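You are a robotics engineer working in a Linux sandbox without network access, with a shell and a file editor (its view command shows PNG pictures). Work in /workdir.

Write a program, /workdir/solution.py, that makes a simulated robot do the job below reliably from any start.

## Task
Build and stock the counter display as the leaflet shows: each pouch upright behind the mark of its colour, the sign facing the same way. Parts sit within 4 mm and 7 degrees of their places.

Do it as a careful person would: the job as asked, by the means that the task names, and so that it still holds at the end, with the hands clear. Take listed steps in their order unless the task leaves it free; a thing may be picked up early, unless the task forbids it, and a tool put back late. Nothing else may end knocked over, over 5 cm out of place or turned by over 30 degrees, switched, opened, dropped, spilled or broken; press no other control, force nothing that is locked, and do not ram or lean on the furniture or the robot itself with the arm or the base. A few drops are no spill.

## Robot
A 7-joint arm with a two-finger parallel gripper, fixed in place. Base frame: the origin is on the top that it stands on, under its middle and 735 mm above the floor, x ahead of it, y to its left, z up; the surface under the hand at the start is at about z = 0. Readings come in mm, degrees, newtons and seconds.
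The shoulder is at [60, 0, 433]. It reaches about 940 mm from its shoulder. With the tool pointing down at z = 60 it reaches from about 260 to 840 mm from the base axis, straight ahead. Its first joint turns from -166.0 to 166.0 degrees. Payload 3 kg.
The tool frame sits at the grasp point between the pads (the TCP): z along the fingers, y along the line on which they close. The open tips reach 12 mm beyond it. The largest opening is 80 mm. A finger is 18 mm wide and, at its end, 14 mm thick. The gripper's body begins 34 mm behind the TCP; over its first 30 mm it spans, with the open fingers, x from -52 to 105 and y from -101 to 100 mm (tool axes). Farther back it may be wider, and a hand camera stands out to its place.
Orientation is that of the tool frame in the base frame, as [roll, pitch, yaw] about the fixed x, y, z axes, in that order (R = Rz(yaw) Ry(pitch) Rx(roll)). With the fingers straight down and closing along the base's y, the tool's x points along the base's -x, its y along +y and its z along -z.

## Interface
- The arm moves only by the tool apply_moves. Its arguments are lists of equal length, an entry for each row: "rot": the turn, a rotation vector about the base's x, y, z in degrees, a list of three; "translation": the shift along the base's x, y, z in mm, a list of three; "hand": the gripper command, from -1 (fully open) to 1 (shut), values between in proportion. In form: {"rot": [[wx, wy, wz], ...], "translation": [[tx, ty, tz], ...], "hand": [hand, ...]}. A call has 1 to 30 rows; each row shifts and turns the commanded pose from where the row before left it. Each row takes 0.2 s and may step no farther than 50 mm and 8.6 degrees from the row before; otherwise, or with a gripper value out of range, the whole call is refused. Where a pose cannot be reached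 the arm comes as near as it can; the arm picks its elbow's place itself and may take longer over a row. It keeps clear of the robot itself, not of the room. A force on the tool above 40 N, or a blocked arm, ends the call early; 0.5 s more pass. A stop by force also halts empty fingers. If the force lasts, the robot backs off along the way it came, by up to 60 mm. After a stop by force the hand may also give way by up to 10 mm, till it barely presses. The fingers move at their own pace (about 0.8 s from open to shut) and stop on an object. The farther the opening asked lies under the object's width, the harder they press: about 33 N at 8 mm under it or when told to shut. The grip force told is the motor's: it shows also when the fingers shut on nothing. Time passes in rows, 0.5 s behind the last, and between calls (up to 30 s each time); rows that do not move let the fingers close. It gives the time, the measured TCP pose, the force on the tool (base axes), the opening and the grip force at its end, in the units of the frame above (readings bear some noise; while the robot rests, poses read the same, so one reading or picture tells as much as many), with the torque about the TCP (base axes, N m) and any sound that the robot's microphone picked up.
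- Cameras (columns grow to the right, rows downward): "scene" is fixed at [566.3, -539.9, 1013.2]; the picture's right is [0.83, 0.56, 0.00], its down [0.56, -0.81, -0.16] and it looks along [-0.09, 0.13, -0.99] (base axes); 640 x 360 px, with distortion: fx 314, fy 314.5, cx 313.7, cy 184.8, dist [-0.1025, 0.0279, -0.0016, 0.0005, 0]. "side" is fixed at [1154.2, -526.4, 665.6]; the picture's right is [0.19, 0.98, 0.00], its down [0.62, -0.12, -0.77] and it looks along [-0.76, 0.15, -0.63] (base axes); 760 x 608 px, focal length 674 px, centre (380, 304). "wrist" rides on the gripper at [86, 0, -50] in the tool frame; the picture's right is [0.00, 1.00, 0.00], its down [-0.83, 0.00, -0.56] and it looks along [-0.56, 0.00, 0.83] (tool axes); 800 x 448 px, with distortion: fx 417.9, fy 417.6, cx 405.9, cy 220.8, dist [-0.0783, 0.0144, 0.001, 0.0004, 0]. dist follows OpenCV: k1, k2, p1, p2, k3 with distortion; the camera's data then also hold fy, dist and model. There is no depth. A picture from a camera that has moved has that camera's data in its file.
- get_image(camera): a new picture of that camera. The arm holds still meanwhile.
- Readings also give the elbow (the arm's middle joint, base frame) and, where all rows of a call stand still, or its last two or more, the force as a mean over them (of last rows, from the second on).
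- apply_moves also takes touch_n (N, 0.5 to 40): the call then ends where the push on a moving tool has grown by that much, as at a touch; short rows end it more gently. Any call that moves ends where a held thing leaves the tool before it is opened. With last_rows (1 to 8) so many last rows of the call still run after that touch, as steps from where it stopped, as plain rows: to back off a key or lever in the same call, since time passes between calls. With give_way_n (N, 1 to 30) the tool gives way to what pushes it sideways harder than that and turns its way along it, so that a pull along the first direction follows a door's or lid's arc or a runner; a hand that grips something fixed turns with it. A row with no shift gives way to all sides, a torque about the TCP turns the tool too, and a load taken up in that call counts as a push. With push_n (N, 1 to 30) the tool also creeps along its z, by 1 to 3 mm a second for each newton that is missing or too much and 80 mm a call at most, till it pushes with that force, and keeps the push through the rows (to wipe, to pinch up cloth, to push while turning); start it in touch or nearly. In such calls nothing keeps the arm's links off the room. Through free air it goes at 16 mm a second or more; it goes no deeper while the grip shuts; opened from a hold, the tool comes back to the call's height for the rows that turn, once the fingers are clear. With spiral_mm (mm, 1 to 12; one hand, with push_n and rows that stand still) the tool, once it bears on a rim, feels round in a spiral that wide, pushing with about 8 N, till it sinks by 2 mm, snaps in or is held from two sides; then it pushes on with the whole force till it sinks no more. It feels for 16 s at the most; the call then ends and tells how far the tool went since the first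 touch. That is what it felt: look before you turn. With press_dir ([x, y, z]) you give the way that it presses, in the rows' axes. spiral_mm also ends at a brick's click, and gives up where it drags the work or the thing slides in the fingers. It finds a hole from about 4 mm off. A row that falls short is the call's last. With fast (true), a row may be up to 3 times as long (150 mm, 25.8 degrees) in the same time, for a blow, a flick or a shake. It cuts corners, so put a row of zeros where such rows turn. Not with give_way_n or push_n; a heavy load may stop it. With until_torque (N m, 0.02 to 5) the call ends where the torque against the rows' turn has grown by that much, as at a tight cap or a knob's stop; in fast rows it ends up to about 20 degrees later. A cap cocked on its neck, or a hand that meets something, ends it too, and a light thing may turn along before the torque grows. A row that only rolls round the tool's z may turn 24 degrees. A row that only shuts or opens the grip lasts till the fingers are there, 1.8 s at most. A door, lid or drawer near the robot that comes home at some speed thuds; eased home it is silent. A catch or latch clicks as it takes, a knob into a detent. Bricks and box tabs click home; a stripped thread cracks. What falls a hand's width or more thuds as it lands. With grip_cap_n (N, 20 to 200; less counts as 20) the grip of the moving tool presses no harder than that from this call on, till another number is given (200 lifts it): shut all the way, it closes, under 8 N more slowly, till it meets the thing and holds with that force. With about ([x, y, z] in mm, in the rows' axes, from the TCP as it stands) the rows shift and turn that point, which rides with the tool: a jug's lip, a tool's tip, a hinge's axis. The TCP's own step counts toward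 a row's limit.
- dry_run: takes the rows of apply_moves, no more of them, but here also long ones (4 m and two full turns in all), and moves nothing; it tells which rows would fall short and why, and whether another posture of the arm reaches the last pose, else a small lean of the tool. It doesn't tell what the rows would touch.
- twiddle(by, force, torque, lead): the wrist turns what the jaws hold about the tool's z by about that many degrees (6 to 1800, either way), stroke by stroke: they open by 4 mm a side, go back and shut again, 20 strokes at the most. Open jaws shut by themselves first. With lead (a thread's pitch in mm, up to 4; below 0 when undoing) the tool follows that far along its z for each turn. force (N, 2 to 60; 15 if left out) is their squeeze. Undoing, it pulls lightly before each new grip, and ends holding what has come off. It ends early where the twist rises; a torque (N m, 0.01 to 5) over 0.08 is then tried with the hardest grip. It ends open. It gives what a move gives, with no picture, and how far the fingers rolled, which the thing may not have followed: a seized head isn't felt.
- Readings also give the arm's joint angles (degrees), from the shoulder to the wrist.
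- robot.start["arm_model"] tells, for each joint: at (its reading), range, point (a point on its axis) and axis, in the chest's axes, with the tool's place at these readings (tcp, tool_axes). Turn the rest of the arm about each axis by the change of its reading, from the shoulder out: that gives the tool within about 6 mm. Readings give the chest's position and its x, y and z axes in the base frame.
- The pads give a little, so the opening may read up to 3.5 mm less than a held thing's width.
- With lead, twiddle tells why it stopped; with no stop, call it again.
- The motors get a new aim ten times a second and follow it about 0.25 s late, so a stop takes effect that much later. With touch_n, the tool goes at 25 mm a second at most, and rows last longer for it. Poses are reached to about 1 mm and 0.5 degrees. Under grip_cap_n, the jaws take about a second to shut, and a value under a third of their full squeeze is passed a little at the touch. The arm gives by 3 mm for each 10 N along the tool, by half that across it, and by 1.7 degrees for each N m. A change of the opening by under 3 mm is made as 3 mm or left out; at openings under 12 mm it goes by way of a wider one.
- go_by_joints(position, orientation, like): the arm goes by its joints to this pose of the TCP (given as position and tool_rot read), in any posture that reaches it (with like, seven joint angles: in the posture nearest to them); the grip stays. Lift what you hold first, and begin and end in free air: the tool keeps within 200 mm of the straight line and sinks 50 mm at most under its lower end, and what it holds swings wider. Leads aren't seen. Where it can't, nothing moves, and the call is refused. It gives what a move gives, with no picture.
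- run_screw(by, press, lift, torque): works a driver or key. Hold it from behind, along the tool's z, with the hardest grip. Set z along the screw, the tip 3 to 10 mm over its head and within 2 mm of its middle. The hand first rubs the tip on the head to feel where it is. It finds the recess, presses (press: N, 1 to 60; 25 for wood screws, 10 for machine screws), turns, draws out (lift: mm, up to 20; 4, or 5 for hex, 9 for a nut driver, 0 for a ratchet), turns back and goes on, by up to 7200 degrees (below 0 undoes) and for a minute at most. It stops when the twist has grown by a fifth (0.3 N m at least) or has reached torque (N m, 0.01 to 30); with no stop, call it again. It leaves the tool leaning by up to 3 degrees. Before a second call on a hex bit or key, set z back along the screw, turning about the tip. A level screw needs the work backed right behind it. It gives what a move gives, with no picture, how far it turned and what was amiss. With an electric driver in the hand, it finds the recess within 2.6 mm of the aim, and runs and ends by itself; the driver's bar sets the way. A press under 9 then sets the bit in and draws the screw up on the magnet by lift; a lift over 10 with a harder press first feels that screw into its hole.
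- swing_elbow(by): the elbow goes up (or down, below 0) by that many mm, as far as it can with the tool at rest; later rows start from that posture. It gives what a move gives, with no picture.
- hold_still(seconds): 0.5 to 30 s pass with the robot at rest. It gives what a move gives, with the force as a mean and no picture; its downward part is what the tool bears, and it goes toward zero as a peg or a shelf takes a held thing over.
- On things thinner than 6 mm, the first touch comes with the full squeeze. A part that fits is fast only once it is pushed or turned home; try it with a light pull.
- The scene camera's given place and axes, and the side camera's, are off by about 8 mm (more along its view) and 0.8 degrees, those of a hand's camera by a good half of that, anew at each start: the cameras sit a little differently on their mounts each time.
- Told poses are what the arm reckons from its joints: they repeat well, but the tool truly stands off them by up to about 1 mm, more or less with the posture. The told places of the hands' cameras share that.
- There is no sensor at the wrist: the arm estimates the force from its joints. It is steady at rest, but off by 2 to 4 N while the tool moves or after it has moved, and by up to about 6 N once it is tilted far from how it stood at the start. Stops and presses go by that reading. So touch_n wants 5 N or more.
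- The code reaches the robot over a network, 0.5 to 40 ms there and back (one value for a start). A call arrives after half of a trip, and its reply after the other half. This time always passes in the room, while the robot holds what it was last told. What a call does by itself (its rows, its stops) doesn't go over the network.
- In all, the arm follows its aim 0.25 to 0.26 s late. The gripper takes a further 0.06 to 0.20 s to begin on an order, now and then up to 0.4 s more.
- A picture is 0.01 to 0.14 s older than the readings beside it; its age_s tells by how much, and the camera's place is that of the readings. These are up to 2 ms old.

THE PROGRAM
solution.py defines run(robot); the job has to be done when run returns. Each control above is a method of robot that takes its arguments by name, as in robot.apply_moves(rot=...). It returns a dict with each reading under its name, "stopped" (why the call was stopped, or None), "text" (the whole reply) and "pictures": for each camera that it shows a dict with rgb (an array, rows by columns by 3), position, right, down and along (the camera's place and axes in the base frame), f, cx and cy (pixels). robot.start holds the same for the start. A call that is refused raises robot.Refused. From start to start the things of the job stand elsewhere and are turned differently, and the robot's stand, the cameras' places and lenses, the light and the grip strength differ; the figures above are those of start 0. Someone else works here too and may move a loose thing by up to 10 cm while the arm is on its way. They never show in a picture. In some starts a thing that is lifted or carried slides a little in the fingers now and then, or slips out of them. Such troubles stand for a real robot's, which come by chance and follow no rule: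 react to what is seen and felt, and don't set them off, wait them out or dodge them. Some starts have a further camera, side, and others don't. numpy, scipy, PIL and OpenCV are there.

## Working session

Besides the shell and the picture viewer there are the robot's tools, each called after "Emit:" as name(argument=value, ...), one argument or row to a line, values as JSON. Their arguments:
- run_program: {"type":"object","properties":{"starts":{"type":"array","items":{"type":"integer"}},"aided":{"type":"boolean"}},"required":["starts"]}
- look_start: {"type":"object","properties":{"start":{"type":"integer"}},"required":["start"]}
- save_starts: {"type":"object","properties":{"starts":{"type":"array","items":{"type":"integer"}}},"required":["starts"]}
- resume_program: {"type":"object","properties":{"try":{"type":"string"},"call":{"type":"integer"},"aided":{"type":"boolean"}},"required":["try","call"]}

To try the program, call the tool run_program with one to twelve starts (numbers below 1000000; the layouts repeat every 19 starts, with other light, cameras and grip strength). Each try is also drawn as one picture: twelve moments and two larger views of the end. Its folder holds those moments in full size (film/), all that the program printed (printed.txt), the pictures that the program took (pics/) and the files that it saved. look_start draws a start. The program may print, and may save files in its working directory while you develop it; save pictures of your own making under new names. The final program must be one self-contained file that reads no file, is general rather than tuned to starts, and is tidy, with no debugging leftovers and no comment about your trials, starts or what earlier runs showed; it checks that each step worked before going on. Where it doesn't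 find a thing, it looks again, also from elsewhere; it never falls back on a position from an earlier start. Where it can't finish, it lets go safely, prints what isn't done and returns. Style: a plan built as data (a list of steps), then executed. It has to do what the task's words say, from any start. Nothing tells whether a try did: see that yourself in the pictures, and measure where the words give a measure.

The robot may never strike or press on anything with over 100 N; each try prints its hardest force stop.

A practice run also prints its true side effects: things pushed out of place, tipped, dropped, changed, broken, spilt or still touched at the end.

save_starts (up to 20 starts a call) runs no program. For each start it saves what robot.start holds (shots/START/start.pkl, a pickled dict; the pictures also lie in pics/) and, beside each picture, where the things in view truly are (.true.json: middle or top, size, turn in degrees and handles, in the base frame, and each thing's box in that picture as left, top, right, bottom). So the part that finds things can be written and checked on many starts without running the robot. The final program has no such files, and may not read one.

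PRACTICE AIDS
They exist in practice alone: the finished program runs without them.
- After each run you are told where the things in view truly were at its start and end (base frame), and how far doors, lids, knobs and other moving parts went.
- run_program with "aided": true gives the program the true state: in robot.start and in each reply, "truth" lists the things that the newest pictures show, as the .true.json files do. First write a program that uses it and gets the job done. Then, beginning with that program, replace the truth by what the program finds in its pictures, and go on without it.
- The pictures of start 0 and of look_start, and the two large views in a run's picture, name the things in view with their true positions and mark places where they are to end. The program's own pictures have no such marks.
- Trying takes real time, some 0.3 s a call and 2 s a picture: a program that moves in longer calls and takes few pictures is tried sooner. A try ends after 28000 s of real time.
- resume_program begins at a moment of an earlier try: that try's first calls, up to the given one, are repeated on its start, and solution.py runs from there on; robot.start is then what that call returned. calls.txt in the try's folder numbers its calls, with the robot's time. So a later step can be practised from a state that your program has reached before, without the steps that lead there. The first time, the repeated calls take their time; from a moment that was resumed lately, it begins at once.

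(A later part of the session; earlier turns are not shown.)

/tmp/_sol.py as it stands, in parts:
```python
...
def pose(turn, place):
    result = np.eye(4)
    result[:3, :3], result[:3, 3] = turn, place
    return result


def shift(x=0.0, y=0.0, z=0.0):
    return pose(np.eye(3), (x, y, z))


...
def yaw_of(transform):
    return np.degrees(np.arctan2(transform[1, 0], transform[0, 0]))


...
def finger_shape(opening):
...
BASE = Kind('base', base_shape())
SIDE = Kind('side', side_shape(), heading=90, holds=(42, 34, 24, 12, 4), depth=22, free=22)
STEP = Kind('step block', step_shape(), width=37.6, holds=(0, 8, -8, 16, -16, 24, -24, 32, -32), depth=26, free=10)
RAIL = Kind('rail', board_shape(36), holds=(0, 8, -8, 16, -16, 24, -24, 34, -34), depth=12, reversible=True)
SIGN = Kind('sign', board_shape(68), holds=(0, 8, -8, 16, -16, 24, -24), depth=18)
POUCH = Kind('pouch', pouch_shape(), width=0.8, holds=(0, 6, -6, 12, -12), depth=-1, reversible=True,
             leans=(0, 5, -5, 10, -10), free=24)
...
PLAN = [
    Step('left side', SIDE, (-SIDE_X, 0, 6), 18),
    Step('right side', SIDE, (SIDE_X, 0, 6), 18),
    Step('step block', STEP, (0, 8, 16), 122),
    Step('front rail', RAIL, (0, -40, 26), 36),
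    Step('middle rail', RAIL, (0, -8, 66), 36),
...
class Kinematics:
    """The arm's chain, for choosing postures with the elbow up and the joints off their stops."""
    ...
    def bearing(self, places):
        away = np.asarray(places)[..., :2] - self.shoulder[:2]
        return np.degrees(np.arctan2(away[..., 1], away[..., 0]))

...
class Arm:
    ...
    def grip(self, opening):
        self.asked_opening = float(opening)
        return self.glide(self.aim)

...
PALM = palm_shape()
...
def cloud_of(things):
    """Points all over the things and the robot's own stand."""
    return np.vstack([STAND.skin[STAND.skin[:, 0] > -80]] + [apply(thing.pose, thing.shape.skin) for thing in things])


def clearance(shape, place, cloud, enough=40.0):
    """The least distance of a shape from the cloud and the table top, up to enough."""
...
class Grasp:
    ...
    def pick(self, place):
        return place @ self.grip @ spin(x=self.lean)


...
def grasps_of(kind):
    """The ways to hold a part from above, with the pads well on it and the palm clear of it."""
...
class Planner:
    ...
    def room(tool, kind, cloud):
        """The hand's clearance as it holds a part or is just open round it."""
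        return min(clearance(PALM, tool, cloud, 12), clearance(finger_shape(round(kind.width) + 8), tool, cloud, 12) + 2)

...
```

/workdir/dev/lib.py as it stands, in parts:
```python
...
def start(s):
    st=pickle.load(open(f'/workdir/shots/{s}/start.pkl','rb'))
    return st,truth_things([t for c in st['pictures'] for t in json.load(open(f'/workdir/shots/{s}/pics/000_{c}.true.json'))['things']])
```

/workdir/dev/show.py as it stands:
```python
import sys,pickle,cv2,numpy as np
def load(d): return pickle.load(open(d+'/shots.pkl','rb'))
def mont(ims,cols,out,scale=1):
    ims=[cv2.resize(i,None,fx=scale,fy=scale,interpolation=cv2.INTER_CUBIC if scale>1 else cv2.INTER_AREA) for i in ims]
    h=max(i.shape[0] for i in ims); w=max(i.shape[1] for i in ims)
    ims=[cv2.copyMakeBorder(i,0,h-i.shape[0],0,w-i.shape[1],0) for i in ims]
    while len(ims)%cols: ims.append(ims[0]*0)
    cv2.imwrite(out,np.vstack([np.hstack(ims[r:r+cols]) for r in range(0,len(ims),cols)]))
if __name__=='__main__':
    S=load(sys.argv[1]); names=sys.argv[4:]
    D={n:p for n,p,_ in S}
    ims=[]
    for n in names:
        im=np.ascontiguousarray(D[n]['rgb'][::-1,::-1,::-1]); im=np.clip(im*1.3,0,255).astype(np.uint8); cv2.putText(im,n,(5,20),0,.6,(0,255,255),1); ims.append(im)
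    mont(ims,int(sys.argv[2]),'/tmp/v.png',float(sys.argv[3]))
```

```bash
cd /workdir; wc -l src/*.py dev/*.py; cat src/00_head.py src/10_geometry.py src/20_vision.py
```

```text
   17 src/00_head.py
  178 src/10_geometry.py
  216 src/20_vision.py
   65 src/25_kinds.py
  164 src/30_arm.py
  123 src/40_planner.py
    7 dev/base0.py
   30 dev/explib.py
   23 dev/fit0.py
   24 dev/geo.py
   54 dev/kin.py
   29 dev/lib.py
   27 dev/refine.py
   15 dev/show.py
  972 total
"""Builds and stocks the counter display.  Lengths are in mm, angles in degrees, forces in N."""
import math
from dataclasses import dataclass, field, replace
from functools import lru_cache
from itertools import product

import cv2
import numpy as np
from numpy.linalg import inv
from scipy.optimize import least_squares
from scipy.spatial import ConvexHull, cKDTree
from scipy.spatial.transform import Rotation

SIDE_X = 95.2
MARK_X = (-59.1, 0.0, 59.1)
EDGE_NOISE = 0.5
PITCHES = (0, -8, 8, -15, 15, -22, 22, -29, 29, -36, 36, -43, 43)


# ---------------------------------------------------------------- geometry

def unit(vector):
    return np.asarray(vector, float) / np.linalg.norm(vector)


def wrap(angle):
    return (angle + 180) % 360 - 180


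def pose(turn, place):
    result = np.eye(4)
    result[:3, :3], result[:3, 3] = turn, place
    return result


def shift(x=0.0, y=0.0, z=0.0):
    return pose(np.eye(3), (x, y, z))


def spin(x=0.0, y=0.0, z=0.0):
    """A turn by a rotation vector in degrees."""
    return pose(Rotation.from_rotvec((x, y, z), degrees=True).as_matrix(), 0)


def nudge(change):
    return shift(*change[:3]) @ spin(*change[3:])


def difference(origin, other):
    """The shift and the turn that lead from one pose to another, in the first one's axes."""
    step = inv(origin) @ other
    return np.r_[step[:3, 3], Rotation.from_matrix(step[:3, :3]).as_rotvec(degrees=True)]


def apply(transform, points):
    return np.asarray(points, float) @ transform[:3, :3].T + transform[:3, 3]


def yaw_of(transform):
    return np.degrees(np.arctan2(transform[1, 0], transform[0, 0]))


def hand_turn(heading, pitch=0.0):
    """Fingers down and the hand camera looking toward heading; pitch swings the fingertips that way."""
    return spin(z=heading) @ spin(y=180 - pitch)


def box(x, y, z):
    return np.array(list(product(x, y, z)), float)


def outline(corners):
    return [(corner, corners[(i + 1) % len(corners)]) for i, corner in enumerate(corners)]


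class Shape:
    """Convex solids (for hiding and clearance) and the edges that show in pictures."""

    def __init__(self, solids, edges=()):
        hulls = [ConvexHull(corners) for corners in solids]
        faces = [np.unique(hull.equations.round(6), axis=0) for hull in hulls]
        self.faces = np.array([np.resize(face, (max(map(len, faces)), 4)) for face in faces])
        self.corners = np.vstack(solids)
        self.middle = (self.corners.min(0) + self.corners.max(0)) / 2
        self.radius = np.linalg.norm(self.corners - self.middle, axis=1).max()
        skin = []
        for hull in hulls:
            for a, b, c in hull.points[hull.simplices]:
                count = int(max(np.linalg.norm(b - a), np.linalg.norm(c - a)) / 3) + 1
                u, v = np.array([(i, j) for i in range(count + 1) for j in range(count + 1 - i)]).T / count
                skin.append(a + np.outer(u, b - a) + np.outer(v, c - a))
        skin = np.vstack([self.corners] + skin)
        self.skin = skin[np.unique((skin / 5).round(), axis=0, return_index=True)[1]]
        samples = []
        for number, (a, b) in enumerate(np.array(edges, float)):
            length = np.linalg.norm(b - a)
            count = max(2, int(length / 3.5))
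            for share in (np.arange(count) + 1) / (count + 1):
                samples.append((*(a + share * (b - a)), *(b - a) / length, number))
        samples = np.array(samples).reshape(-1, 7)
        self.points, self.tangents, self.edge_numbers = samples[:, :3], samples[:, 3:6], samples[:, 6]

    def distance(self, points):
        """A lower bound of each point's distance from the shape, below 0 inside."""
        return (points @ self.faces[..., :3].transpose(0, 2, 1) + self.faces[:, None, :, 3]).max(2).min(0)

    def hides(self, points, eye, grown):
        near = points @ self.faces[..., :3].transpose(0, 2, 1) + self.faces[:, None, :, 3] - grown
        far = (self.faces[..., :3] @ eye + self.faces[..., 3] - grown)[:, None]
        with np.errstate(divide='ignore', invalid='ignore'):
            crossing = near / (near - far)
        enters = np.where(near > 0, np.where(far > 0, 2, crossing), 0).max(2)
        leaves = np.where((far > 0) & (near <= 0), crossing, 1).min(2)
        return (enters < leaves).any(0)


def extrusion(profile, thickness, axis):
    """An upright profile, drawn out along x (axis 0) or y (axis 1)."""
    def corner(u, z, side):
        return (side * thickness / 2, u, z) if axis == 0 else (u, side * thickness / 2, z)

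    sides = outline(profile)
    cuts = sorted({u for u, _ in profile})
    solids = []
    for left, right in zip(cuts, cuts[1:]):
        spans = [sorted(side) for side in sides if min(side)[0] <= left and max(side)[0] >= right]
        solids.append([corner(u, np.interp(u, *zip(*span)), side)
                       for span in spans for u in (left, right) for side in (-1, 1)])
    edges = [(corner(*a, side), corner(*b, side)) for a, b in sides for side in (-1, 1) if math.dist(a, b) > 3]
    edges += [(corner(*a, -1), corner(*a, 1)) for a in profile]
    return Shape(solids, edges)


def side_shape():
    def notch(y, top):
        return [(y - 5.5, top), (y - 3.45, top - 2), (y - 3.45, top - 18),
                (y + 3.45, top - 18), (y + 3.45, top - 2), (y + 5.5, top)]

    notches = notch(-40, 56) + notch(-8, 96) + notch(24, 131.2) + notch(40, 168)
    return extrusion([(-53, 0), (-53, 52.5), (-50, 56)] + notches + [(50, 168), (53, 165), (53, 0)], 6, 0)


def board_shape(height):
    """A rail or the sign: a board with two notches in its lower edge."""
    half = [(89.3, 0), (91.3, 2), (91.3, 18), (99.5, 18), (99.5, 2), (101.5, 0),
            (110, 0), (110, height - 3), (107, height)]
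    return extrusion(half + [(-x, z) for x, z in half[::-1]], 6, 1)


def step_shape():
    return extrusion([(-18.8, 0), (-18.8, 48), (13.2, 48), (13.2, 61.8), (18.8, 61.8), (18.8, 0)], 180.6, 0)


def pouch_shape():
    """The film is clear, so only the two labels give edges."""
    body = box((-27.5, 27.5), (-10.5, 10.5), (0, 56))
    roof = np.vstack([box((-27.5, 27.5), (-10.5, 10.5), (56,)), box((-27.5, 27.5), (-0.4, 0.4), (80,))])
    fin = box((-27.5, 27.5), (-0.4, 0.4), (80, 92))
    labels = [[(-22.7, s * 1.1, 81.4), (22.7, s * 1.1, 81.4), (22.7, s * 9.1, 62.7), (-22.7, s * 9.1, 62.7)]
              for s in (-1, 1)]
    return Shape([body, roof, fin], [edge for label in labels for edge in outline(label)])


def base_shape():
    inner, outer, end, front, back, top = SIDE_X - 3.4, SIDE_X + 3.4, 53.5, -11.9, 27.9, 24
    solids = [box((-inner, inner), (-66, front), (0, top)), box((-inner, inner), (back, 66), (0, top)),
              box((-inner, inner), (front - 1, back + 1), (0, 16))]
    edges = outline([(-118, -66, top), (118, -66, top), (118, 66, top), (-118, 66, top)])
    edges += [((-inner, y, z), (inner, y, z)) for y in (front, back) for z in (16, top)]
    for s in (-1, 1):
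        solids += [box((s * outer, s * 118), (-66, 66), (0, top))]
        solids += [box((s * (inner - 1), s * (outer + 1)), (y * end, y * 66), (0, top)) for y in (-1, 1)]
        slot = [(inner, front), (inner, -end), (outer, -end), (outer, end), (inner, end), (inner, back)]
        edges += outline([(s * x, y, top) for x, y in slot])[:-1]
    for x in MARK_X:
        edges += outline([(x - 26, -63.6, 24.6), (x + 26, -63.6, 24.6), (x + 26, -46.6, 24.6), (x - 26, -46.6, 24.6)])
    return Shape(solids, edges)


@lru_cache(maxsize=None)
def finger_shape(opening):
    solids = []
    for s in (-1, 1):
        y = s * opening / 2
        solids += [box((-9, 9), (y, y + s * 14), (-8, 12)),
                   np.vstack([box((-9, 9), (y, y + s * 15), (-6,)), box((-11, 11), (y, y + s * 27), (-24, -34))])]
    return Shape(solids)


def palm_shape():
    """The hand without its fingers: body, counter block, wrist, camera and the camera's stalk."""
    camera = apply(shift(86, 0, -50) @ spin(y=-34), box((-17, 17), (-17, 17), (-32, 0)))
    stalk = np.vstack([box((22,), (-7, 7), (-103, -87)), box((92,), (-7, 7), (-81, -65))])
    return Shape([box((-24, 24), (-101, 100), (-110, -34)), box((-52, -22), (-20, 20), (-95, -34)),
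                  box((-50, 50), (-101, 50), (-260, -100)), camera, stalk])


# ---------------------------------------------------------------- pictures and edge fitting

class View:
    """One picture with its camera.  eye is the camera's pose: x right, y down, z along the view."""

    def __init__(self, picture):
        self.rgb = np.asarray(picture['rgb'])
        self.smooth = cv2.GaussianBlur(self.rgb.astype(np.float32), (0, 0), 0.6)
        axes = Rotation.from_matrix(np.array([picture[key] for key in ('right', 'down', 'along')]).T).as_matrix()
        self.told = pose(axes, picture['position'])
        self.eye = self.told
        self.focal = np.array([picture['f'], picture.get('fy', picture['f'])])
        self.centre = np.array([picture['cx'], picture['cy']])
        self.lens = picture.get('dist', [0] * 5)
        self.size = np.array(self.rgb.shape[1::-1])
        self.tool = None
        self.opening = None

    def project(self, points, eye=None):
        """Pixels of the points; those behind or far beside the camera land outside the picture."""
        local = apply(inv(self.eye if eye is None else eye), points)
        depth = np.maximum(local[..., 2], 1e-3)
        x, y = np.clip(local[..., 0] / depth, -1.6, 1.6), np.clip(local[..., 1] / depth, -1.6, 1.6)
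        k1, k2, p1, p2, k3 = self.lens
        r2 = x * x + y * y
        gain = 1 + r2 * (k1 + r2 * (k2 + r2 * k3))
        bent = np.stack([x * gain + 2 * p1 * x * y + p2 * (r2 + 2 * x * x),
                         y * gain + 2 * p2 * x * y + p1 * (r2 + 2 * y * y)], -1)
        return bent * self.focal + self.centre

    def contains(self, pixels, margin=5):
        return ((pixels > margin) & (pixels < self.size - 1 - margin)).all(-1)

    def open_to(self, points, shape=None, others=()):
        """Which points are in the picture and hidden neither by the fingers nor by other things."""
        seen = self.contains(self.project(points))
        blockers = [(other.shape, other.pose, 0.8) for other in others]
        if shape is not None:
            blockers.append((*shape, -0.1))
        if self.tool is not None:
            blockers.append((finger_shape(round(self.opening)), self.tool, 2.0))
        for blocker, place, grown in blockers:
            back = inv(place)
            local, eye = apply(back, points), apply(back, self.eye[:3, 3])
            ray = local - eye
            share = np.clip(ray @ (blocker.middle - eye) / (ray * ray).sum(1), 0, 1)
            close = seen & (np.linalg.norm(eye + share[:, None] * ray - blocker.middle, axis=1) < blocker.radius + 3)
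            if close.any():
                seen[close] = ~blocker.hides(local[close], eye, grown)
        return seen


class Probes:
    """Short scans across the edges that a thing should show in a view."""

    def __init__(self, view, shape, place, chosen, reach):
        self.view, self.reach = view, reach
        self.local = shape.points[chosen]
        points = apply(place, self.local)
        self.pixels = view.project(points)
        along = view.project(points + shape.tangents[chosen] @ place[:3, :3].T) - self.pixels
        along /= np.linalg.norm(along, axis=1, keepdims=True) + 1e-9
        self.normals = along[:, ::-1] * (-1, 1)
        self.weights = self.uncrowded(shape.edge_numbers[chosen])
        steps = np.arange(-reach - 1, reach + 1.1, 0.5)
        line = self.pixels[:, None] + steps[:, None] * self.normals[:, None]
        scan = sum(cv2.remap(view.smooth, (line + k * along[:, None]).astype(np.float32), None, cv2.INTER_CUBIC,
                             borderMode=cv2.BORDER_REPLICATE) for k in (-1.5, 0, 1.5)) / 3
        scan /= 2 * np.sqrt(scan.mean((1, 2), keepdims=True).clip(0) + 20)
        slope = np.linalg.norm(scan[:, 2:] - scan[:, :-2], axis=2)
        before, self.slope, after = slope[:, :-2], slope[:, 1:-1], slope[:, 2:]
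        floor = max(0.1, 2.2 * np.percentile(slope, 30))
        self.peaks = (self.slope > before) & (self.slope >= after) & (self.slope > floor)
        self.strength = np.where(self.peaks, self.slope / (self.slope + 3 * floor), 0)
        self.offsets = steps[2:-2] + 0.25 * (before - after) / np.minimum(before - 2 * self.slope + after, -1e-6)

    def uncrowded(self, edge_numbers):
        """Less weight where a parallel edge lies so close that the two blur into one."""
        weights = np.ones(len(self.pixels))
        a, b = cKDTree(self.pixels).query_pairs(9, output_type='ndarray').T
        across = np.abs(((self.pixels[a] - self.pixels[b]) * self.normals[a]).sum(1))
        parallel = np.abs((self.normals[a] * self.normals[b]).sum(1)) > 0.95
        crowded = (edge_numbers[a] != edge_numbers[b]) & parallel & (across < 3.2)
        weights[a[crowded]] = weights[b[crowded]] = 0.15
        return weights

    def slopes(self, transforms):
        """How far each edge moves across itself under each of these changed poses (thing, eye)."""
        moved = [self.view.project(apply(place, self.local), eye) for place, eye in transforms]
        return ((np.array(moved) - self.pixels) * self.normals).sum(2).T

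    def votes(self, offsets, blur):
        """The support for each column of trial offsets."""
        width = np.arange(-int(4 * blur) - 1, int(4 * blur) + 2)
        table = np.zeros_like(self.strength)
        padded = np.pad(self.strength, ((0, 0), (len(width) // 2,) * 2))
        for start, k in enumerate(width):
            np.maximum(table, padded[:, start:start + table.shape[1]] * np.exp(-(k / 2 / blur) ** 2 / 2), out=table)
        table[:, [0, -1]] = 0
        index = np.clip(np.rint(2 * (offsets + self.reach)), 0, table.shape[1] - 1).astype(int)
        return self.weights @ np.take_along_axis(table, index, 1)

    def nearest(self, blur):
        """The offset of the likeliest edge in each scan, and its weight (0 where there is none)."""
        score = np.where(self.peaks, np.sqrt(self.slope) * np.exp(-(self.offsets / blur) ** 2 / 2), 0)
        rows, best = np.arange(len(score)), score.argmax(1)
        return self.offsets[rows, best], self.strength[rows, best] * self.weights

    def found(self):
        return (self.peaks & (np.abs(self.offsets) < 0.9)).any(1)


@dataclass
class Fit:
    pose: np.ndarray
    support: float = 0.0    # the share of the expected edges that are there
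    count: float = 0.0      # how many edge points were expected
    spread: np.ndarray = field(default_factory=lambda: np.full(6, np.inf))

    def good(self, support=0.6, count=25):
        return self.support >= support and self.count >= count


def probe(views, shape, place, others, reach, shown=None):
    """Probes for each view, and which edge points they stand for."""
    if shown is None:
        shown = [view.open_to(apply(place, shape.points), (shape, place), others) for view in views]
    return [Probes(view, shape, place, chosen, reach) for view, chosen in zip(views, shown) if chosen.sum() > 3], shown


def fit_edges(views, shape, place, doubt, others=(), pivot=None):
    """Moves a shape from a guessed pose till its edges lie on those in the views.

    doubt holds the guess's standard deviations: shifts along and turns about the axes of pivot,
    a pose in the shape's frame.
    """
    doubt = np.maximum(np.array(doubt, float), 1e-4)
    pivot = shift(*shape.middle) if pivot is None else pivot
    change, width = np.zeros(6), 1.0
    random = np.random.default_rng(0)

    def placed(step):
        return place @ pivot @ nudge(step) @ inv(pivot)

    def linear(probes):
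        return probes.slopes([(placed(change + 0.01 * axis), None) for axis in np.eye(6)]) / 0.01

    for _ in range(4):
        scans, _ = probe(views, shape, placed(change), others, 1)
        if not scans:
            return Fit(place)
        slopes = [linear(scan) for scan in scans]
        sway = np.percentile(np.linalg.norm(np.vstack(slopes) * doubt * width, axis=1), 70)
        if sway < 1:
            break
        scans, _ = probe(views, shape, placed(change), others, int(min(3 * sway + 3, 70)))
        trials, scale = random.normal(size=(1500, 6)) * doubt * width, width
        for _ in range(3):
            trials[0] = 0 if scale == width else trials[0]
            score = sum(scan.votes(slope @ trials.T, max(0.7, sway * scale / width / 5))
                        for scan, slope in zip(scans, slopes))
            score = score / (score.max() + 1e-9) - 0.004 * (((change + trials) / doubt) ** 2).sum(1)
            leaders = trials[np.argsort(-score)[:20]]
            scale *= 0.4
            trials = np.vstack([leaders, np.repeat(leaders, 30, 0) + random.normal(size=(600, 6)) * doubt * scale])
        change, width = change + leaders[0], width * 0.3
    shown = None
    for blur in (2.5, 2.0, 1.5, 1.2, 1.0, 1.0):
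        scans, shown = probe(views, shape, placed(change), others, 5, shown)
        if not scans:
            return Fit(place)
        slopes = np.vstack([linear(scan) for scan in scans])
        offsets, weights = np.hstack([scan.nearest(blur) for scan in scans])
        step = np.zeros(6)
        for _ in range(4):
            trust = weights / (1 + ((offsets - slopes @ step) / (0.4 * blur)) ** 2) ** 2 / EDGE_NOISE ** 2
            normal = slopes.T * trust @ slopes + np.diag(doubt ** -2)
            step = np.linalg.solve(normal, slopes.T @ (trust * offsets) - change / doubt ** 2)
        change += step
    count = sum(scan.weights.sum() for scan in scans)
    support = sum(scan.weights @ scan.found() for scan in scans) / count
    return Fit(placed(change), support, count, np.sqrt(np.diag(inv(normal))))


def calibrate(views, shape, place, mount):
    """Fits the hand camera's offset on its mount and a level shape's pose to views from all round.

    Returns the offset, the pose, and the worst view's share of edges that are where they should be.
    """
    doubt = np.r_[6, 6, 12, 1, 1, 1, 20, 20, 0.7, 0.1, 0.1, 5, np.tile([0.3, 0.3, 0.3, 0.03, 0.03, 0.03], len(views))]
    sightings = []
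    for view in views:
        view.eye = view.told @ mount
        own = fit_edges([view], shape, place, (6, 6, 6, 0.8, 0.8, 1.5))
        own = fit_edges([view], shape, own.pose, (1, 1, 2, 0.5, 0.5, 0.3))
        scans, _ = probe([view], shape, own.pose, (), 5)
        if not scans or not own.good():
            return mount, place, 0.0
        offsets, weights = scans[0].nearest(1.0)
        sightings.append((scans[0], offsets, weights / (1 + (offsets / 0.4) ** 2) ** 2))
    level = shift(*place[:2, 3]) @ spin(z=yaw_of(place))

    def misfits(values):
        return [scan.slopes([(level @ nudge(values[6:12]), scan.view.told @ nudge(values[:6]) @ nudge(wobble))])[:, 0]
                - offsets for (scan, offsets, _), wobble in zip(sightings, values[12:].reshape(-1, 6))]

    def cost(values):
        edges = [misfit * np.sqrt(weights) / EDGE_NOISE for misfit, (_, _, weights) in zip(misfits(values), sightings)]
        return np.hstack(edges + [values / doubt])

    values = least_squares(cost, np.zeros(len(doubt)), x_scale=doubt, max_nfev=12).x
    wobble = np.abs(values[12:] / doubt[12:]).max()
    shares = [np.average(np.abs(misfit) < 1, weights=weights) for misfit, (_, _, weights) in zip(misfits(values), sightings)]
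    return nudge(values[:6]), level @ nudge(values[6:12]), min(shares) if wobble < 6 else 0.0
```

```bash
cd /workdir; cat src/25_kinds.py src/30_arm.py src/40_planner.py; cat dev/lib.py; cat /tmp/f.py
```

```text
# ---------------------------------------------------------------- the kit and the plan

@dataclass(frozen=True, eq=False)
class Kind:
    name: str
    shape: Shape
    width: float = 6.0          # between the pads
    heading: float = 0.0        # of the hand, in the part's frame, for pads flat on its faces
    holds: tuple = ()           # places along the part where it may be held, the best first
    depth: float = 0.0          # how far under the upper edge the TCP should go
    reversible: bool = False    # it may go in either way round
    leans: tuple = (0,)         # it yields to pads that lean by so much
    free: float = 20.0          # the lift that frees it from its holder


BASE = Kind('base', base_shape())
SIDE = Kind('side', side_shape(), heading=90, holds=(42, 34, 24, 12, 4), depth=22, free=22)
STEP = Kind('step block', step_shape(), width=37.6, holds=(0, 8, -8, 16, -16, 24, -24, 32, -32), depth=26, free=10)
RAIL = Kind('rail', board_shape(36), holds=(0, 8, -8, 16, -16, 24, -24, 34, -34), depth=12, reversible=True)
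SIGN = Kind('sign', board_shape(68), holds=(0, 8, -8, 16, -16, 24, -24), depth=18)
POUCH = Kind('pouch', pouch_shape(), width=0.8, holds=(0, 6, -6, 12, -12), depth=-1, reversible=True,
             leans=(0, 5, -5, 10, -10), free=24)


@dataclass(frozen=True)
class Step:
    name: str
    kind: Kind
    seat: tuple         # the middle of the part's foot, in the base's frame
    entry: float        # the height over the seat at which the part first comes between others
    mark: int = None    # the colour mark that a pouch stands behind
    drop: float = 0.0   # a part may be let go this far over its seat


PLAN = [
    Step('left side', SIDE, (-SIDE_X, 0, 6), 18),
    Step('right side', SIDE, (SIDE_X, 0, 6), 18),
    Step('step block', STEP, (0, 8, 16), 122),
    Step('front rail', RAIL, (0, -40, 26), 36),
    Step('middle rail', RAIL, (0, -8, 66), 36),
    Step('back rail', RAIL, (0, 24, 101.2), 73),
    *[Step(f'back {place} pouch', POUCH, (MARK_X[mark], 8, 64), 74, mark)
      for mark, place in enumerate(('left', 'middle', 'right'))],
    *[Step(f'front {place} pouch', POUCH, (MARK_X[mark], -24, 24), 78, mark, drop=6)
      for mark, place in enumerate(('left', 'middle', 'right'))],
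    Step('sign', SIGN, (0, 40, 138), 36),
]


@dataclass(eq=False)
class Thing:
    kind: Kind
    pose: np.ndarray
    colour: str = None
    step: Step = None   # the step that has put it into the display

    @property
    def shape(self):
        return self.kind.shape

    @property
    def middle(self):
        return apply(self.pose, self.shape.middle)


# ---------------------------------------------------------------- the arm

class Trouble(Exception):
    """Something went otherwise than planned; the step is begun anew."""


class Kinematics:
    """The arm's chain, for choosing postures with the elbow up and the joints off their stops."""

    def __init__(self, start):
        model = start['arm_model']
        axes, origin = np.array(start['chest axes'], float).T, np.array(start['chest position'], float)
        self.at = np.array(model['at'], float)
        self.low, self.high = np.array(model['range'], float).T
        self.points = np.array(model['point']) @ axes.T + origin
        self.axes = np.array([unit(axes @ axis) for axis in model['axis']])
        self.tool = pose(axes @ np.array(model['tool_axes']).T, axes @ model['tcp'] + origin)
        self.shoulder = self.points[0]

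    def bearing(self, places):
        away = np.asarray(places)[..., :2] - self.shoulder[:2]
        return np.degrees(np.arctan2(away[..., 1], away[..., 0]))

    def forward(self, joints):
        """Tool poses, and each joint's point and axis, for rows of joint angles."""
        chain = np.tile(np.eye(4), (len(joints), 1, 1))
        points, axes = [], []
        for point, axis, angle in zip(self.points, self.axes, np.radians(joints - self.at).T):
            points.append(chain[:, :3, :3] @ point + chain[:, :3, 3])
            axes.append(chain[:, :3, :3] @ axis)
            twist = np.zeros((4, 4))
            twist[:3, :3], twist[:3, 3] = np.cross(np.eye(3), axis), np.cross(point, axis)
            chain = chain @ (np.eye(4) + np.multiply.outer(np.sin(angle), twist)
                             + np.multiply.outer(1 - np.cos(angle), twist @ twist))
        return chain @ self.tool, np.stack(points, 1), np.stack(axes, 1)

    def solve(self, poses, seeds=None):
        """Joint angles for each tool pose, and how strained each posture is (inf if out of reach)."""
        poses = np.asarray(poses)
        if seeds is not None:
            return self.descend(poses, np.array(seeds, float))
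        bearing = self.bearing(poses[:, :3, 3])
        heading = np.degrees(np.arctan2(poses[:, 1, 1], poses[:, 0, 1])) - 90
        middle = (self.low[6] + self.high[6]) / 2
        seeds = np.tile([0., 25, 0, 115, 0, 40, 0], (len(poses), 1))
        seeds[:, 0], seeds[:, 6] = bearing, middle + wrap(bearing - heading - middle)
        joints, strain = self.descend(poses, seeds.copy())
        hard = np.flatnonzero((strain > 5) & (joints[:, 3] > 100))
        for swing in (-30, 30) if len(hard) else ():
            other, other_strain = self.descend(poses[hard], seeds[hard] + [-swing, 0, swing, 0, 0, 0, 0])
            better = other_strain < strain[hard]
            joints[hard[better]], strain[hard[better]] = other[better], other_strain[better]
        return joints, strain

    def descend(self, poses, joints):
        upright = np.array([0, 0, 1, 0, 0, 0, 0])
        margin = np.array([12, 12, 12, 6, 12, 8, 14])
        for count in range(28):
            tools, points, axes = self.forward(joints)
            turn = Rotation.from_matrix(poses[:, :3, :3] @ tools[:, :3, :3].transpose(0, 2, 1)).as_rotvec()
            error = np.hstack([poses[:, :3, 3] - tools[:, :3, 3], 300 * turn])
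            jacobian = np.radians(np.concatenate([np.cross(axes, tools[:, None, :3, 3] - points), 300 * axes], 2))
            over = joints - np.clip(joints, self.low + margin, self.high - margin)
            ease = 0.01 if count < 23 else 0.0
            damping = 0.02 + ease * (60 * (over != 0) + upright)
            normal = jacobian @ jacobian.transpose(0, 2, 1) + damping[:, :, None] * np.eye(7)
            pull = (jacobian @ error[:, :, None])[:, :, 0] - ease * (60 * over + upright * joints)
            step = np.linalg.solve(normal, pull[:, :, None])[:, :, 0]
            joints += step * np.minimum(1, 20 / (np.abs(step).max(1, keepdims=True) + 1e-9))
        slack = np.minimum(joints - self.low, self.high - joints)
        out = np.radians(self.bearing(poses[:, :3, 3]))
        elbow = points[:, 3] - self.shoulder
        aside = np.abs(elbow[:, 1] * np.cos(out) - elbow[:, 0] * np.sin(out))
        behind = np.maximum(0, -elbow[:, 0] * np.cos(out) - elbow[:, 1] * np.sin(out))
        strain = (aside / 80) ** 2 + (behind / 70) ** 2 + (np.maximum(0, 55 - joints[:, 3]) / 10) ** 2
        strain += 6 * (np.maximum(0, 1 - slack / (2 * margin)) ** 2).sum(1)
        reached = (np.linalg.norm(error, axis=1) < 0.5) & (slack.min(1) > 1.5) & (joints[:, 3] > 32)
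        return joints, np.where(reached & (aside < 160) & (behind < 130), strain, np.inf)


def between(start, end, share):
    turn = Rotation.from_matrix(end[:3, :3] @ start[:3, :3].T).as_rotvec() * share
    return pose(Rotation.from_rotvec(turn).as_matrix() @ start[:3, :3], start[:3, 3] + share * (end - start)[:3, 3])


def gap(start, end):
    """The distance and the angle between two poses."""
    step = difference(start, end)
    return np.linalg.norm(step[:3]), np.linalg.norm(step[3:])


class Arm:
    """The robot's controls, with the commanded pose (aim) and the measured one (tool) kept up to date."""

    def __init__(self, robot):
        self.robot = robot
        self.kinematics = Kinematics(robot.start)
        self.note(robot.start)
        self.aim = self.tool
        self.asked_opening = min(self.opening, 80.0)
        self.told_mount = inv(self.tool) @ View(robot.start['pictures']['wrist']).told
        self.mount = np.eye(4)

    def note(self, reading):
        self.reading = reading
        self.tool = pose(Rotation.from_euler('xyz', reading['tool_rot'], degrees=True).as_matrix(), reading['position'])
        self.joints = np.array(reading['joint angles'], float)
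        self.opening = reading['opening']
        if reading['stopped']:
            self.aim = self.tool
        return reading['stopped']

    def glide(self, goal, pace=30.0, **options):
        """A straight move at pace mm a row.  Returns why it was stopped, or None."""
        length, angle = gap(self.aim, goal)
        rows = max(1, math.ceil(length / pace), math.ceil(angle / min(8.0, pace / 2)))
        turn = Rotation.from_matrix(goal[:3, :3] @ self.aim[:3, :3].T).as_rotvec(degrees=True) / rows
        step = (goal - self.aim)[:3, 3] / rows
        self.aim = goal
        for done in range(0, rows, 30):
            count = min(30, rows - done)
            reading = self.robot.apply_moves(rot=[turn.tolist()] * count, translation=[step.tolist()] * count,
                                             hand=[1 - self.asked_opening / 40] * count, **options)
            if self.note(reading):
                return reading['stopped']
        return None

    def swing(self, goal, joints):
        """A move by joints to a chosen posture.  Returns why it was stopped or refused, or None."""
        angles = Rotation.from_matrix(goal[:3, :3]).as_euler('xyz', degrees=True)
        try:
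            reading = self.robot.go_by_joints(position=goal[:3, 3].tolist(), orientation=angles.tolist(),
                                              like=joints.tolist())
        except self.robot.Refused as refusal:
            return str(refusal)
        self.aim = goal
        return self.note(reading)

    def trim(self, goal, within=0.2):
        """Takes out what is left between the measured pose and the goal."""
        for _ in range(3):
            length, angle = gap(self.tool, goal)
            if length < within and angle < 0.15 or length > 4 or self.glide(goal @ inv(self.tool) @ self.aim):
                break

    def grip(self, opening):
        self.asked_opening = float(opening)
        return self.glide(self.aim)

    def rest(self, seconds=0.5):
        self.note(self.robot.hold_still(seconds=seconds))

    def look(self):
        """A picture from the hand camera, taken at rest."""
        self.rest()
        view = View(self.robot.get_image(camera='wrist')['pictures']['wrist'])
        view.eye = view.told @ self.mount
        view.tool, view.opening = view.told @ inv(self.told_mount), self.opening
        return view

    def overview(self):
        return View(self.robot.get_image(camera='scene')['pictures']['scene'])


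# ---------------------------------------------------------------- grasps and paths

PALM = palm_shape()
STAND = Shape([box((-225, 155), (-135, 225), (70, 102)), box((-70, 135), (-80, 80), (100, 520))])


def cloud_of(things):
    """Points all over the things and the robot's own stand."""
    return np.vstack([STAND.skin[STAND.skin[:, 0] > -80]] + [apply(thing.pose, thing.shape.skin) for thing in things])


def clearance(shape, place, cloud, enough=40.0):
    """The least distance of a shape from the cloud and the table top, up to enough."""
    low, high = shape.corners.min(0) - enough, shape.corners.max(0) + enough
    corners = apply(place, box(*zip(low, high)))
    cloud = cloud[((cloud > corners.min(0)) & (cloud < corners.max(0))).all(1)]
    local = apply(inv(place), cloud)
    local = local[((local > low) & (local < high)).all(1)]
    return min(enough, apply(place, shape.corners)[:, 2].min(), shape.distance(local).min(initial=enough))


@dataclass
class Grasp:
    grip: np.ndarray            # the tool in the part's frame, once it is held
    lean: float                 # how the pads lean against the part as they shut
    cost: float
    seat: np.ndarray = None     # the part in the base's frame
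    drop: float = 0.0

    def pick(self, place):
        return place @ self.grip @ spin(x=self.lean)


@lru_cache(maxsize=None)
def grasps_of(kind):
    """The ways to hold a part from above, with the pads well on it and the palm clear of it."""
    along = np.array([math.cos(math.radians(kind.heading)), math.sin(math.radians(kind.heading)), 0])
    top = kind.shape.corners[:, 2].max()
    pad = np.array([(x, 0, z) for x in np.linspace(-8, 8, 5) for z in np.linspace(-7, 11.5, 12)])
    grasps = []
    for (rank, hold), flip, pitch in product(enumerate(kind.holds), (0, 180), PITCHES):
        if kind is SIDE:
            column = kind.shape.skin[np.abs(kind.shape.skin @ along - hold) < 6]
            top = column[:, 2].max()
        turn = hand_turn(kind.heading + flip, pitch)
        sag = apply(turn, box((-9, 9), (0,), (12,)))[:, 2].min() + 12
        for lift in np.arange(0, kind.depth + 4, 3):
            grip = shift(*hold * along) @ shift(z=top - kind.depth + lift - (sag if kind is POUCH else 0)) @ turn
            covered = (kind.shape.distance(apply(grip, pad)) < 0.01).mean()
            if covered > 0.33 and PALM.distance(apply(inv(grip), kind.shape.skin)).min() > 4:
                cost = (pitch / 17) ** 2 + 0.08 * rank + 4 * (1 - covered) + 0.06 * lift
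                grasps += [Grasp(grip, lean, cost + (lean / 5) ** 2) for lean in kind.leans]
    return sorted(grasps, key=lambda grasp: grasp.cost)


class Planner:
    def __init__(self, kinematics):
        self.kinematics = kinematics

    def eased(self, tools, leans=(0, -10, 10, -20, 20, -30, 30)):
        """Each pose, leant toward or away from the robot if that eases the arm: poses, joints, strains."""
        tools = np.asarray(tools)
        joints, strain = self.kinematics.solve(tools)
        tools, upright = tools.copy(), tools
        for lean in leans[1:]:
            hard = np.flatnonzero(strain > 2 + abs(lean) / 10)
            if len(hard):
                other = np.array([shift(*tool[:3, 3]) @ spin(z=bearing) @ spin(y=lean) @ spin(z=-bearing)
                                  @ pose(tool[:3, :3], 0) for tool, bearing
                                  in zip(upright[hard], self.kinematics.bearing(upright[hard, :3, 3]))])
                other_joints, other_strain = self.kinematics.solve(other)
                other_strain += abs(lean) / 10
                better = other_strain < strain[hard]
                tools[hard[better]], joints[hard[better]] = other[better], other_joints[better]
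                strain[hard[better]] = other_strain[better]
        return tools, joints, strain

    @staticmethod
    def room(tool, kind, cloud):
        """The hand's clearance as it holds a part or is just open round it."""
        return min(clearance(PALM, tool, cloud, 12), clearance(finger_shape(round(kind.width) + 8), tool, cloud, 12) + 2)

    def seatings(self, grasp, step, base, cloud):
        """The ways to set a part that is held so into its seat without touching the display."""
        for turn in (0, 180) if step.kind.reversible else (0,):
            seat = shift(*step.seat) @ spin(z=turn)
            for drop in np.arange(0, step.drop + 1, 2):
                room = self.room(base @ shift(z=drop) @ seat @ grasp.grip, step.kind, cloud)
                if room > 2:
                    yield replace(grasp, seat=seat, drop=drop, cost=grasp.cost + 0.1 * drop + max(0, 6 - room) / 2)
                    break

    def seating_strain(self, grasps, step, base):
        seated = np.array([base @ grasp.seat @ grasp.grip for grasp in grasps])
        joints, strain = self.kinematics.solve(seated)
        return np.maximum(strain, self.kinematics.solve(shift(z=step.entry + 25) @ seated, joints)[1])

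    def choose(self, thing, step, base, others):
        """The best grasp that serves both to take a part and to seat it, or None."""
        cloud = cloud_of(others)
        grasps = grasps_of(thing.kind)
        picks = np.array([grasp.pick(thing.pose) for grasp in grasps])
        joints, strain = self.kinematics.solve(picks)
        fit = np.flatnonzero(np.isfinite(strain))
        if len(fit):
            freed = self.kinematics.solve(shift(z=thing.kind.free) @ picks[fit], joints[fit])[1]
            strain[fit] = np.maximum(strain[fit], freed)
        ranked = sorted(((grasp.cost + strain[i], i) for i, grasp in enumerate(grasps) if np.isfinite(strain[i])))
        best = None
        for first in range(0, len(ranked), 40):
            if best and ranked[first][0] > best.cost:
                break
            batch = []
            for cost, i in ranked[first:first + 40]:
                room = self.room(picks[i], thing.kind, cloud)
                if room > 2:
                    batch += self.seatings(replace(grasps[i], cost=cost + max(0, 6 - room) / 2), step, base, cloud)
            for grasp, extra in zip(batch, self.seating_strain(batch, step, base) if batch else ()):
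                if grasp.cost + extra < (best.cost if best else np.inf):
                    best = replace(grasp, cost=grasp.cost + extra)
        return best
import glob,sys,pickle,time,json,types
_src=''.join(open(f).read() for f in sorted(glob.glob('/workdir/src/*.py')))
open('/tmp/_sol.py','w').write(_src)
exec(compile(_src,'/tmp/_sol.py','exec'))
np.set_printoptions(precision=2,suppress=True,linewidth=170)
from show import mont, load
def draw(view,items,im=None,s=2,others=()):
    if im is None: im=cv2.resize(np.ascontiguousarray(view.rgb[...,::-1]),None,fx=s,fy=s,interpolation=cv2.INTER_CUBIC)
    for shape,place in items:
        sc,_=probe([view],shape,place,others,5)
        if not sc: continue
        for p,f,w in zip(sc[0].pixels,sc[0].found(),sc[0].weights):
            cv2.circle(im,tuple(np.round(((p+.5)*s-.5)*16).astype(int)),20,((0,255,0) if w==1 else (255,255,0)) if f else (0,0,255),-1,cv2.LINE_AA,4)
    return im
def mkview(p,o,mount=None):
    v=View(p)
    if o.get('position') is not None:
        v.tool=pose(Rotation.from_euler('xyz',o['tool_rot'],degrees=True).as_matrix(),o['position']); v.opening=o['opening']
    if mount is not None: v.eye=v.told@mount
    return v
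NS=types.SimpleNamespace
KINDS={'display base':BASE,'display side':SIDE,'blue step block':STEP,'pink rail':RAIL,'yellow sign board':SIGN,'chilli pouch':POUCH,'lime pouch':POUCH,'cheese pouch':POUCH}
COL={'chilli pouch':'red','lime pouch':'green','cheese pouch':'yellow'}
def truth_things(L):
    D={(t['name'],tuple(t['centre'])):t for t in L if t['name'] in KINDS}
    return [Thing(KINDS[t['name']],shift(*t['centre'][:2],t['foot_top_z'][0])@spin(z=t['yaw']),COL.get(t['name'])) for t in D.values()]
def start(s):
    st=pickle.load(open(f'/workdir/shots/{s}/start.pkl','rb'))
    return st,truth_things([t for c in st['pictures'] for t in json.load(open(f'/workdir/shots/{s}/pics/000_{c}.true.json'))['things']])
import sys; sys.path.insert(0,'/workdir/dev')
from lib import *
t=time.time(); print([len(grasps_of(k)) for k in (SIDE,STEP,RAIL,SIGN,POUCH)],time.time()-t)
for s in eval(sys.argv[1]):
    st,T=start(s); P=Planner(Kinematics(st)); base=[t for t in T if t.kind is BASE][0]; t0=time.time(); out=[]
    for step in PLAN:
        C=[t for t in T if t.kind is step.kind and not t.step and (step.mark is None or t.colour==['green','yellow','red'][step.mark])]
        G=[(P.choose(t,step,base.pose,[o for o in T if o is not t]),t) for t in C]
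        g,t=max(G,key=lambda x:x[0].cost if x[0] else 99) if step.kind is POUCH else min(G,key=lambda x:x[0].cost if x[0] else 99)
        if g:
            z=g.grip[:3,2]; out.append(f"{step.name[0]}{step.kind.name[:2]} c{g.cost:.0f} u{g.grip[0,3]+g.grip[1,3]:.0f} h{g.grip[2,3]:.0f} p{np.degrees(np.arctan2(z[0]+z[1],-z[2])):.0f}"+(f" L{g.lean}" if g.lean else '')+(f" d{g.drop:.0f}" if g.drop else ''))
        else: out.append(step.name+' NONE')
        t.step=step; t.pose=base.pose@shift(*step.seat)
    print(s,round(time.time()-t0),' | '.join(out))
```

```bash
cd /workdir; cat > /tmp/g.py <<'E'
import sys; sys.path.insert(0,'/workdir/dev')
from lib import *
st,T=start(0); P=Planner(Kinematics(st)); base=[t for t in T if t.kind is BASE][0]
for step,t in zip(PLAN[:2],[t for t in T if t.kind is SIDE]): t.pose=base.pose@shift(*step.seat)
th=[t for t in T if t.kind is STEP][0]; cloud=cloud_of([t for t in T if t is not th]); step=PLAN[2]
for g in grasps_of(STEP)[:400:8]:
    z=g.grip[:3,2]
    s=base.pose@shift(*step.seat)@g.grip
    print(g.grip[:3,3],g.grip[0,0].round(1),round(np.degrees(np.arctan2(z[0],-z[2]))),round(P.room(g.pick(th.pose),STEP,cloud),1),round(clearance(PALM,s,cloud,12),1),round(clearance(finger_shape(46),s,cloud,12),1))
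print(PALM.corners.min(0),PALM.corners.max(0))
E
python3 /tmp/g.py; cat runs/003_start2/calls.txt | head -30; ls runs/*
```

```text
[ 0.   0.  35.8] -1.0 0 -17.8 -14.4 12
[ 0.   0.  35.8] -1.0 8 -18.7 -11.9 12
[-16.    0.   35.8] 1.0 0 -17.8 -6.4 12
[ 0.   0.  38.8] 1.0 -8 -16.3 -12.9 12
[-16.    0.   38.8] -1.0 0 -14.8 -6.9 12
[24.   0.  38.8] 1.0 0 -19.2 -1.5 12
[-16.    0.   38.8] -1.0 8 -19.7 -5.0 12
[-8.   0.  41.8] -1.0 0 -11.8 -11.9 12
[16.   0.  41.8] 1.0 0 -15.6 -7.4 12
[-32.    0.   38.8] -1.0 8 -12.4 -7.0 12
[16.   0.  41.8] -1.0 8 -13.4 -11.4 12
[-16.    0.   41.8] 1.0 -8 -13.4 -11.4 12
[-32.    0.   41.8] 1.0 0 -16.2 4.8 12
[32.   0.  41.8] -1.0 8 -16.4 -0.7 12
[-32.    0.   41.8] 1.0 8 -12.9 -6.6 12
[ 0.   0.  44.8] 1.0 -8 -12.4 -12.0 12
[-16.    0.   41.8] -1.0 15 -17.5 -6.5 12
[-16.    0.   44.8] -1.0 0 -12.2 -6.7 12
[24.   0.  44.8] 1.0 0 -13.2 -0.5 12
[24.   0.  44.8] -1.0 -8 -13.2 1.8 12
[-24.    0.   44.8] -1.0 8 -13.3 -1.0 12
[32.   0.  44.8] -1.0 8 -13.4 -1.2 12
[-32.    0.   44.8] 1.0 -8 -13.3 -1.1 12
[ 0.   0.  47.8] -1.0 -8 -9.4 -8.0 12
[ 8.   0.  47.8] -1.0 8 -8.4 -13.9 12
[-8.   0.  47.8] 1.0 8 -10.5 -2.5 12
[16.   0.  47.8] 1.0 -8 -11.3 -2.5 12
[-32.    0.   44.8] -1.0 15 -16.0 -21.1 12
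[ 0.   0.  50.8] 1.0 0 -4.7 -12.5 12
[ 8.   0.  50.8] 1.0 0 -6.6 -10.7 12
[32.   0.  47.8] -1.0 8 -10.4 -1.2 12
[ 8.   0.  47.8] 1.0 -15 -13.7 -5.5 12
[-8.   0.  47.8] -1.0 15 -13.8 -5.7 12
[ 0.   0.  50.8] -1.0 8 -5.1 -12.2 12
[24.   0.  50.8] 1.0 0 -7.2 -1.1 12
[-8.   0.  44.8] -0.9 22 -17.2 -14.3 12
[24.   0.  47.8] 1.0 15 -10.3 -4.0 12
[16.   0.  50.8] 1.0 -8 -8.4 -1.7 12
[-16.    0.   50.8] -1.0 8 -8.4 -1.8 12
[24.   0.  50.8] -1.0 8 -6.4 -6.2 12
[-24.    0.   50.8] -1.0 8 -7.3 0.9 12
[ 0.   0.  50.8] 1.0 15 -8.0 3.9 12
[-32.    0.   44.8] -0.9 22 -18.1 -23.9 12
[-32.    0.   50.8] 1.0 -8 -7.4 -1.1 12
[ 0.   0.  53.8] 1.0 -8 -5.6 -12.1 12
[ 8.   0.  53.8] -1.0 -8 -6.5 0.2 12
[-16.    0.   53.8] 1.0 0 -4.2 -6.6 12
[-16.    0.   50.8] 1.0 15 -8.9 -4.1 12
[24.   0.  50.8] -1.0 -15 -7.3 -11.9 12
[-16.    0.   53.8] 1.0 8 -5.5 5.7 12
[ -52. -101. -260.] [117.99 100.   -34.  ]
1 1.5 s apply_moves
2 4.3 s apply_moves
3 5.2 s apply_moves
4 5.2 s get_image
5 10.7 s apply_moves
6 10.7 s get_image
7 11.9 s apply_moves
8 11.9 s get_image
9 13.3 s apply_moves
10 13.4 s get_image
11 14.3 s apply_moves
12 14.4 s get_image
13 15.8 s apply_moves
14 15.8 s get_image
15 18.3 s apply_moves
16 18.3 s get_image
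17 19.5 s apply_moves
18 19.5 s get_image
19 20.7 s apply_moves
20 20.7 s get_image
21 21.9 s apply_moves
22 21.9 s get_image
23 23.3 s apply_moves
24 25.0 s apply_moves
25 26.4 s apply_moves
26 26.4 s get_image
27 29.4 s apply_moves
28 29.4 s get_image
29 30.6 s apply_moves
30 30.6 s get_image
runs/002_start1:
pics

runs/003_start2:
calls.txt
film
film.png
mount.npy
pics
printed.txt
shots.pkl
solution.py

runs/004_start14:
calls.txt
film
film.png
mount.npy
pics
printed.txt
shots.pkl
solution.py

runs/005_start1:
calls.txt
film
film.png
pics
printed.txt
shots.pkl
solution.py
```

View /workdir/start0/pics/000_side.png

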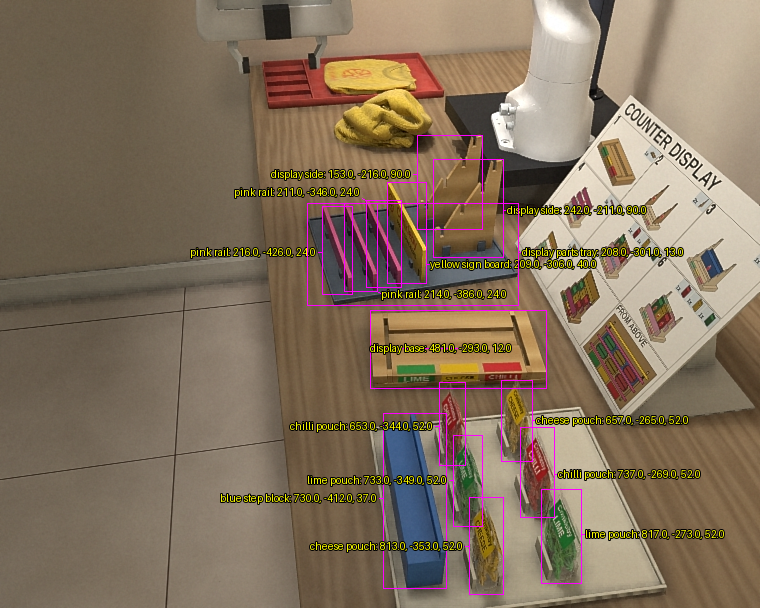

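```bash
cd /workdir; cat > /tmp/g.py <<'E'
import sys; sys.path.insert(0,'/workdir/dev')
from lib import *
ims=[]
for s in range(19):
    st,T=start(s); K=Kinematics(st)
    def f(k):
        P=np.array([t.pose[:2,3] for t in T if t.kind in k]); b=K.bearing(P); r=np.linalg.norm(P-K.shoulder[:2],axis=1)
        return f"{b.min():4.0f}..{b.max():4.0f} r{r.min():.0f}-{r.max():.0f}"
    base=[t for t in T if t.kind is BASE][0]
    print(s,'base',f([BASE]),'yaw %4.0f'%yaw_of(base.pose),'| parts',f([SIDE,RAIL,SIGN]),'| stock',f([STEP,POUCH]),'| start',np.round(st['position']),'cam',np.round(st['pictures']['scene']['position']),'side' in st['pictures'])
    ims.append(cv2.resize(st['pictures']['scene']['rgb'][...,::-1],(480,270),interpolation=cv2.INTER_AREA))
ims.append(ims[0]*0)
cv2.imwrite('/tmp/v.png',np.vstack([np.hstack(ims[i*4:i*4+4]) for i in range(5)]))
E
python3 /tmp/g.py
```

```text
0 base  -35.. -35 r513-513 yaw   82 | parts  -70.. -49 r235-454 | stock  -32.. -20 r653-832 | start [ 238. -495.  350.] cam [ 566. -540. 1013.] True
1 base  -38.. -38 r464-464 yaw   78 | parts  -91.. -68 r221-435 | stock  -33.. -20 r597-775 | start [ 299. -402.  298.] cam [ 514. -796. 1319.] True
2 base  -37.. -37 r446-446 yaw   77 | parts  -89.. -66 r213-430 | stock  -35.. -22 r616-793 | start [482.  50. 321.] cam [ 394. -511. 1050.] True
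3 base    6..   6 r482-482 yaw -150 | parts  -27..  -9 r598-735 | stock   28..  59 r293-436 | start [327. 453. 299.] cam [ 556.  348. 1034.] True
4 base   48..  48 r506-506 yaw   98 | parts   22..  38 r614-761 | stock   75.. 101 r347-490 | start [150. 522. 316.] cam [ 521.  557. 1036.] True
5 base    2..   2 r482-482 yaw  -46 | parts  -27.. -11 r618-770 | stock   27..  55 r300-437 | start [238. 353. 310.] cam [ 902.   56. 1019.] True
6 base  -53.. -53 r483-483 yaw   74 | parts -105.. -87 r259-475 | stock  -41.. -28 r575-754 | start [ 430. -224.  350.] cam [ 273. -628. 1014.] True
7 base  -42.. -42 r502-502 yaw -110 | parts  -88.. -69 r267-480 | stock  -37.. -25 r671-850 | start [ 545. -131.  265.] cam [ 432. -687. 1028.] True
8 base  -38.. -38 r477-477 yaw    0 | parts  -77.. -58 r227-445 | stock  -32.. -19 r622-800 | start [ 440. -204.  269.] cam [ 314. -598. 1025.] True
9 base  -39.. -39 r497-497 yaw   19 | parts  -79.. -62 r259-479 | stock  -33.. -21 r661-839 | start [ 468. -128.  337.] cam [ 308. -658. 1004.] True
10 base  -50.. -50 r546-546 yaw   76 | parts  -80.. -62 r265-483 | stock  -37.. -26 r657-837 | start [ 437. -131.  339.] cam [ 376. -584. 1053.] True
11 base  -43.. -43 r362-362 yaw -168 | parts  -77.. -59 r572-702 | stock  -20..  24 r197-340 | start [478. -82. 304.] cam [ 362. -383. 1068.] True
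12 base  -43.. -43 r540-540 yaw   78 | parts  -88.. -69 r253-471 | stock  -34.. -22 r632-809 | start [ 238. -503.  304.] cam [ 650. -580. 1008.] True
13 base  -44.. -44 r526-526 yaw  -28 | parts  -84.. -66 r274-491 | stock  -34.. -22 r683-862 | start [425.  71. 350.] cam [ 524. -613. 1061.] True
14 base  -36.. -36 r540-540 yaw   98 | parts  -74.. -55 r267-486 | stock  -33.. -22 r663-842 | start [ 100. -474.  296.] cam [ 498. -583. 1016.] True
15 base   -0..  -0 r481-481 yaw -103 | parts  -28.. -11 r625-767 | stock   22..  56 r262-404 | start [ 448. -184.  327.] cam [ 581.  115. 1066.] True
16 base  -55.. -55 r405-405 yaw  117 | parts -110.. -92 r269-486 | stock  -40.. -25 r618-782 | start [ 328. -307.  324.] cam [ 195. -701. 1045.] True
17 base  -52.. -52 r496-496 yaw   95 | parts  -75.. -58 r663-783 | stock  -27..   8 r256-398 | start [483.  41. 259.] cam [ 591. -269. 1055.] True
18 base  -47.. -47 r465-465 yaw   74 | parts  -93.. -74 r265-476 | stock  -38.. -25 r668-844 | start [ 398. -278.  304.] cam [ 358. -710. 1023.] True
```

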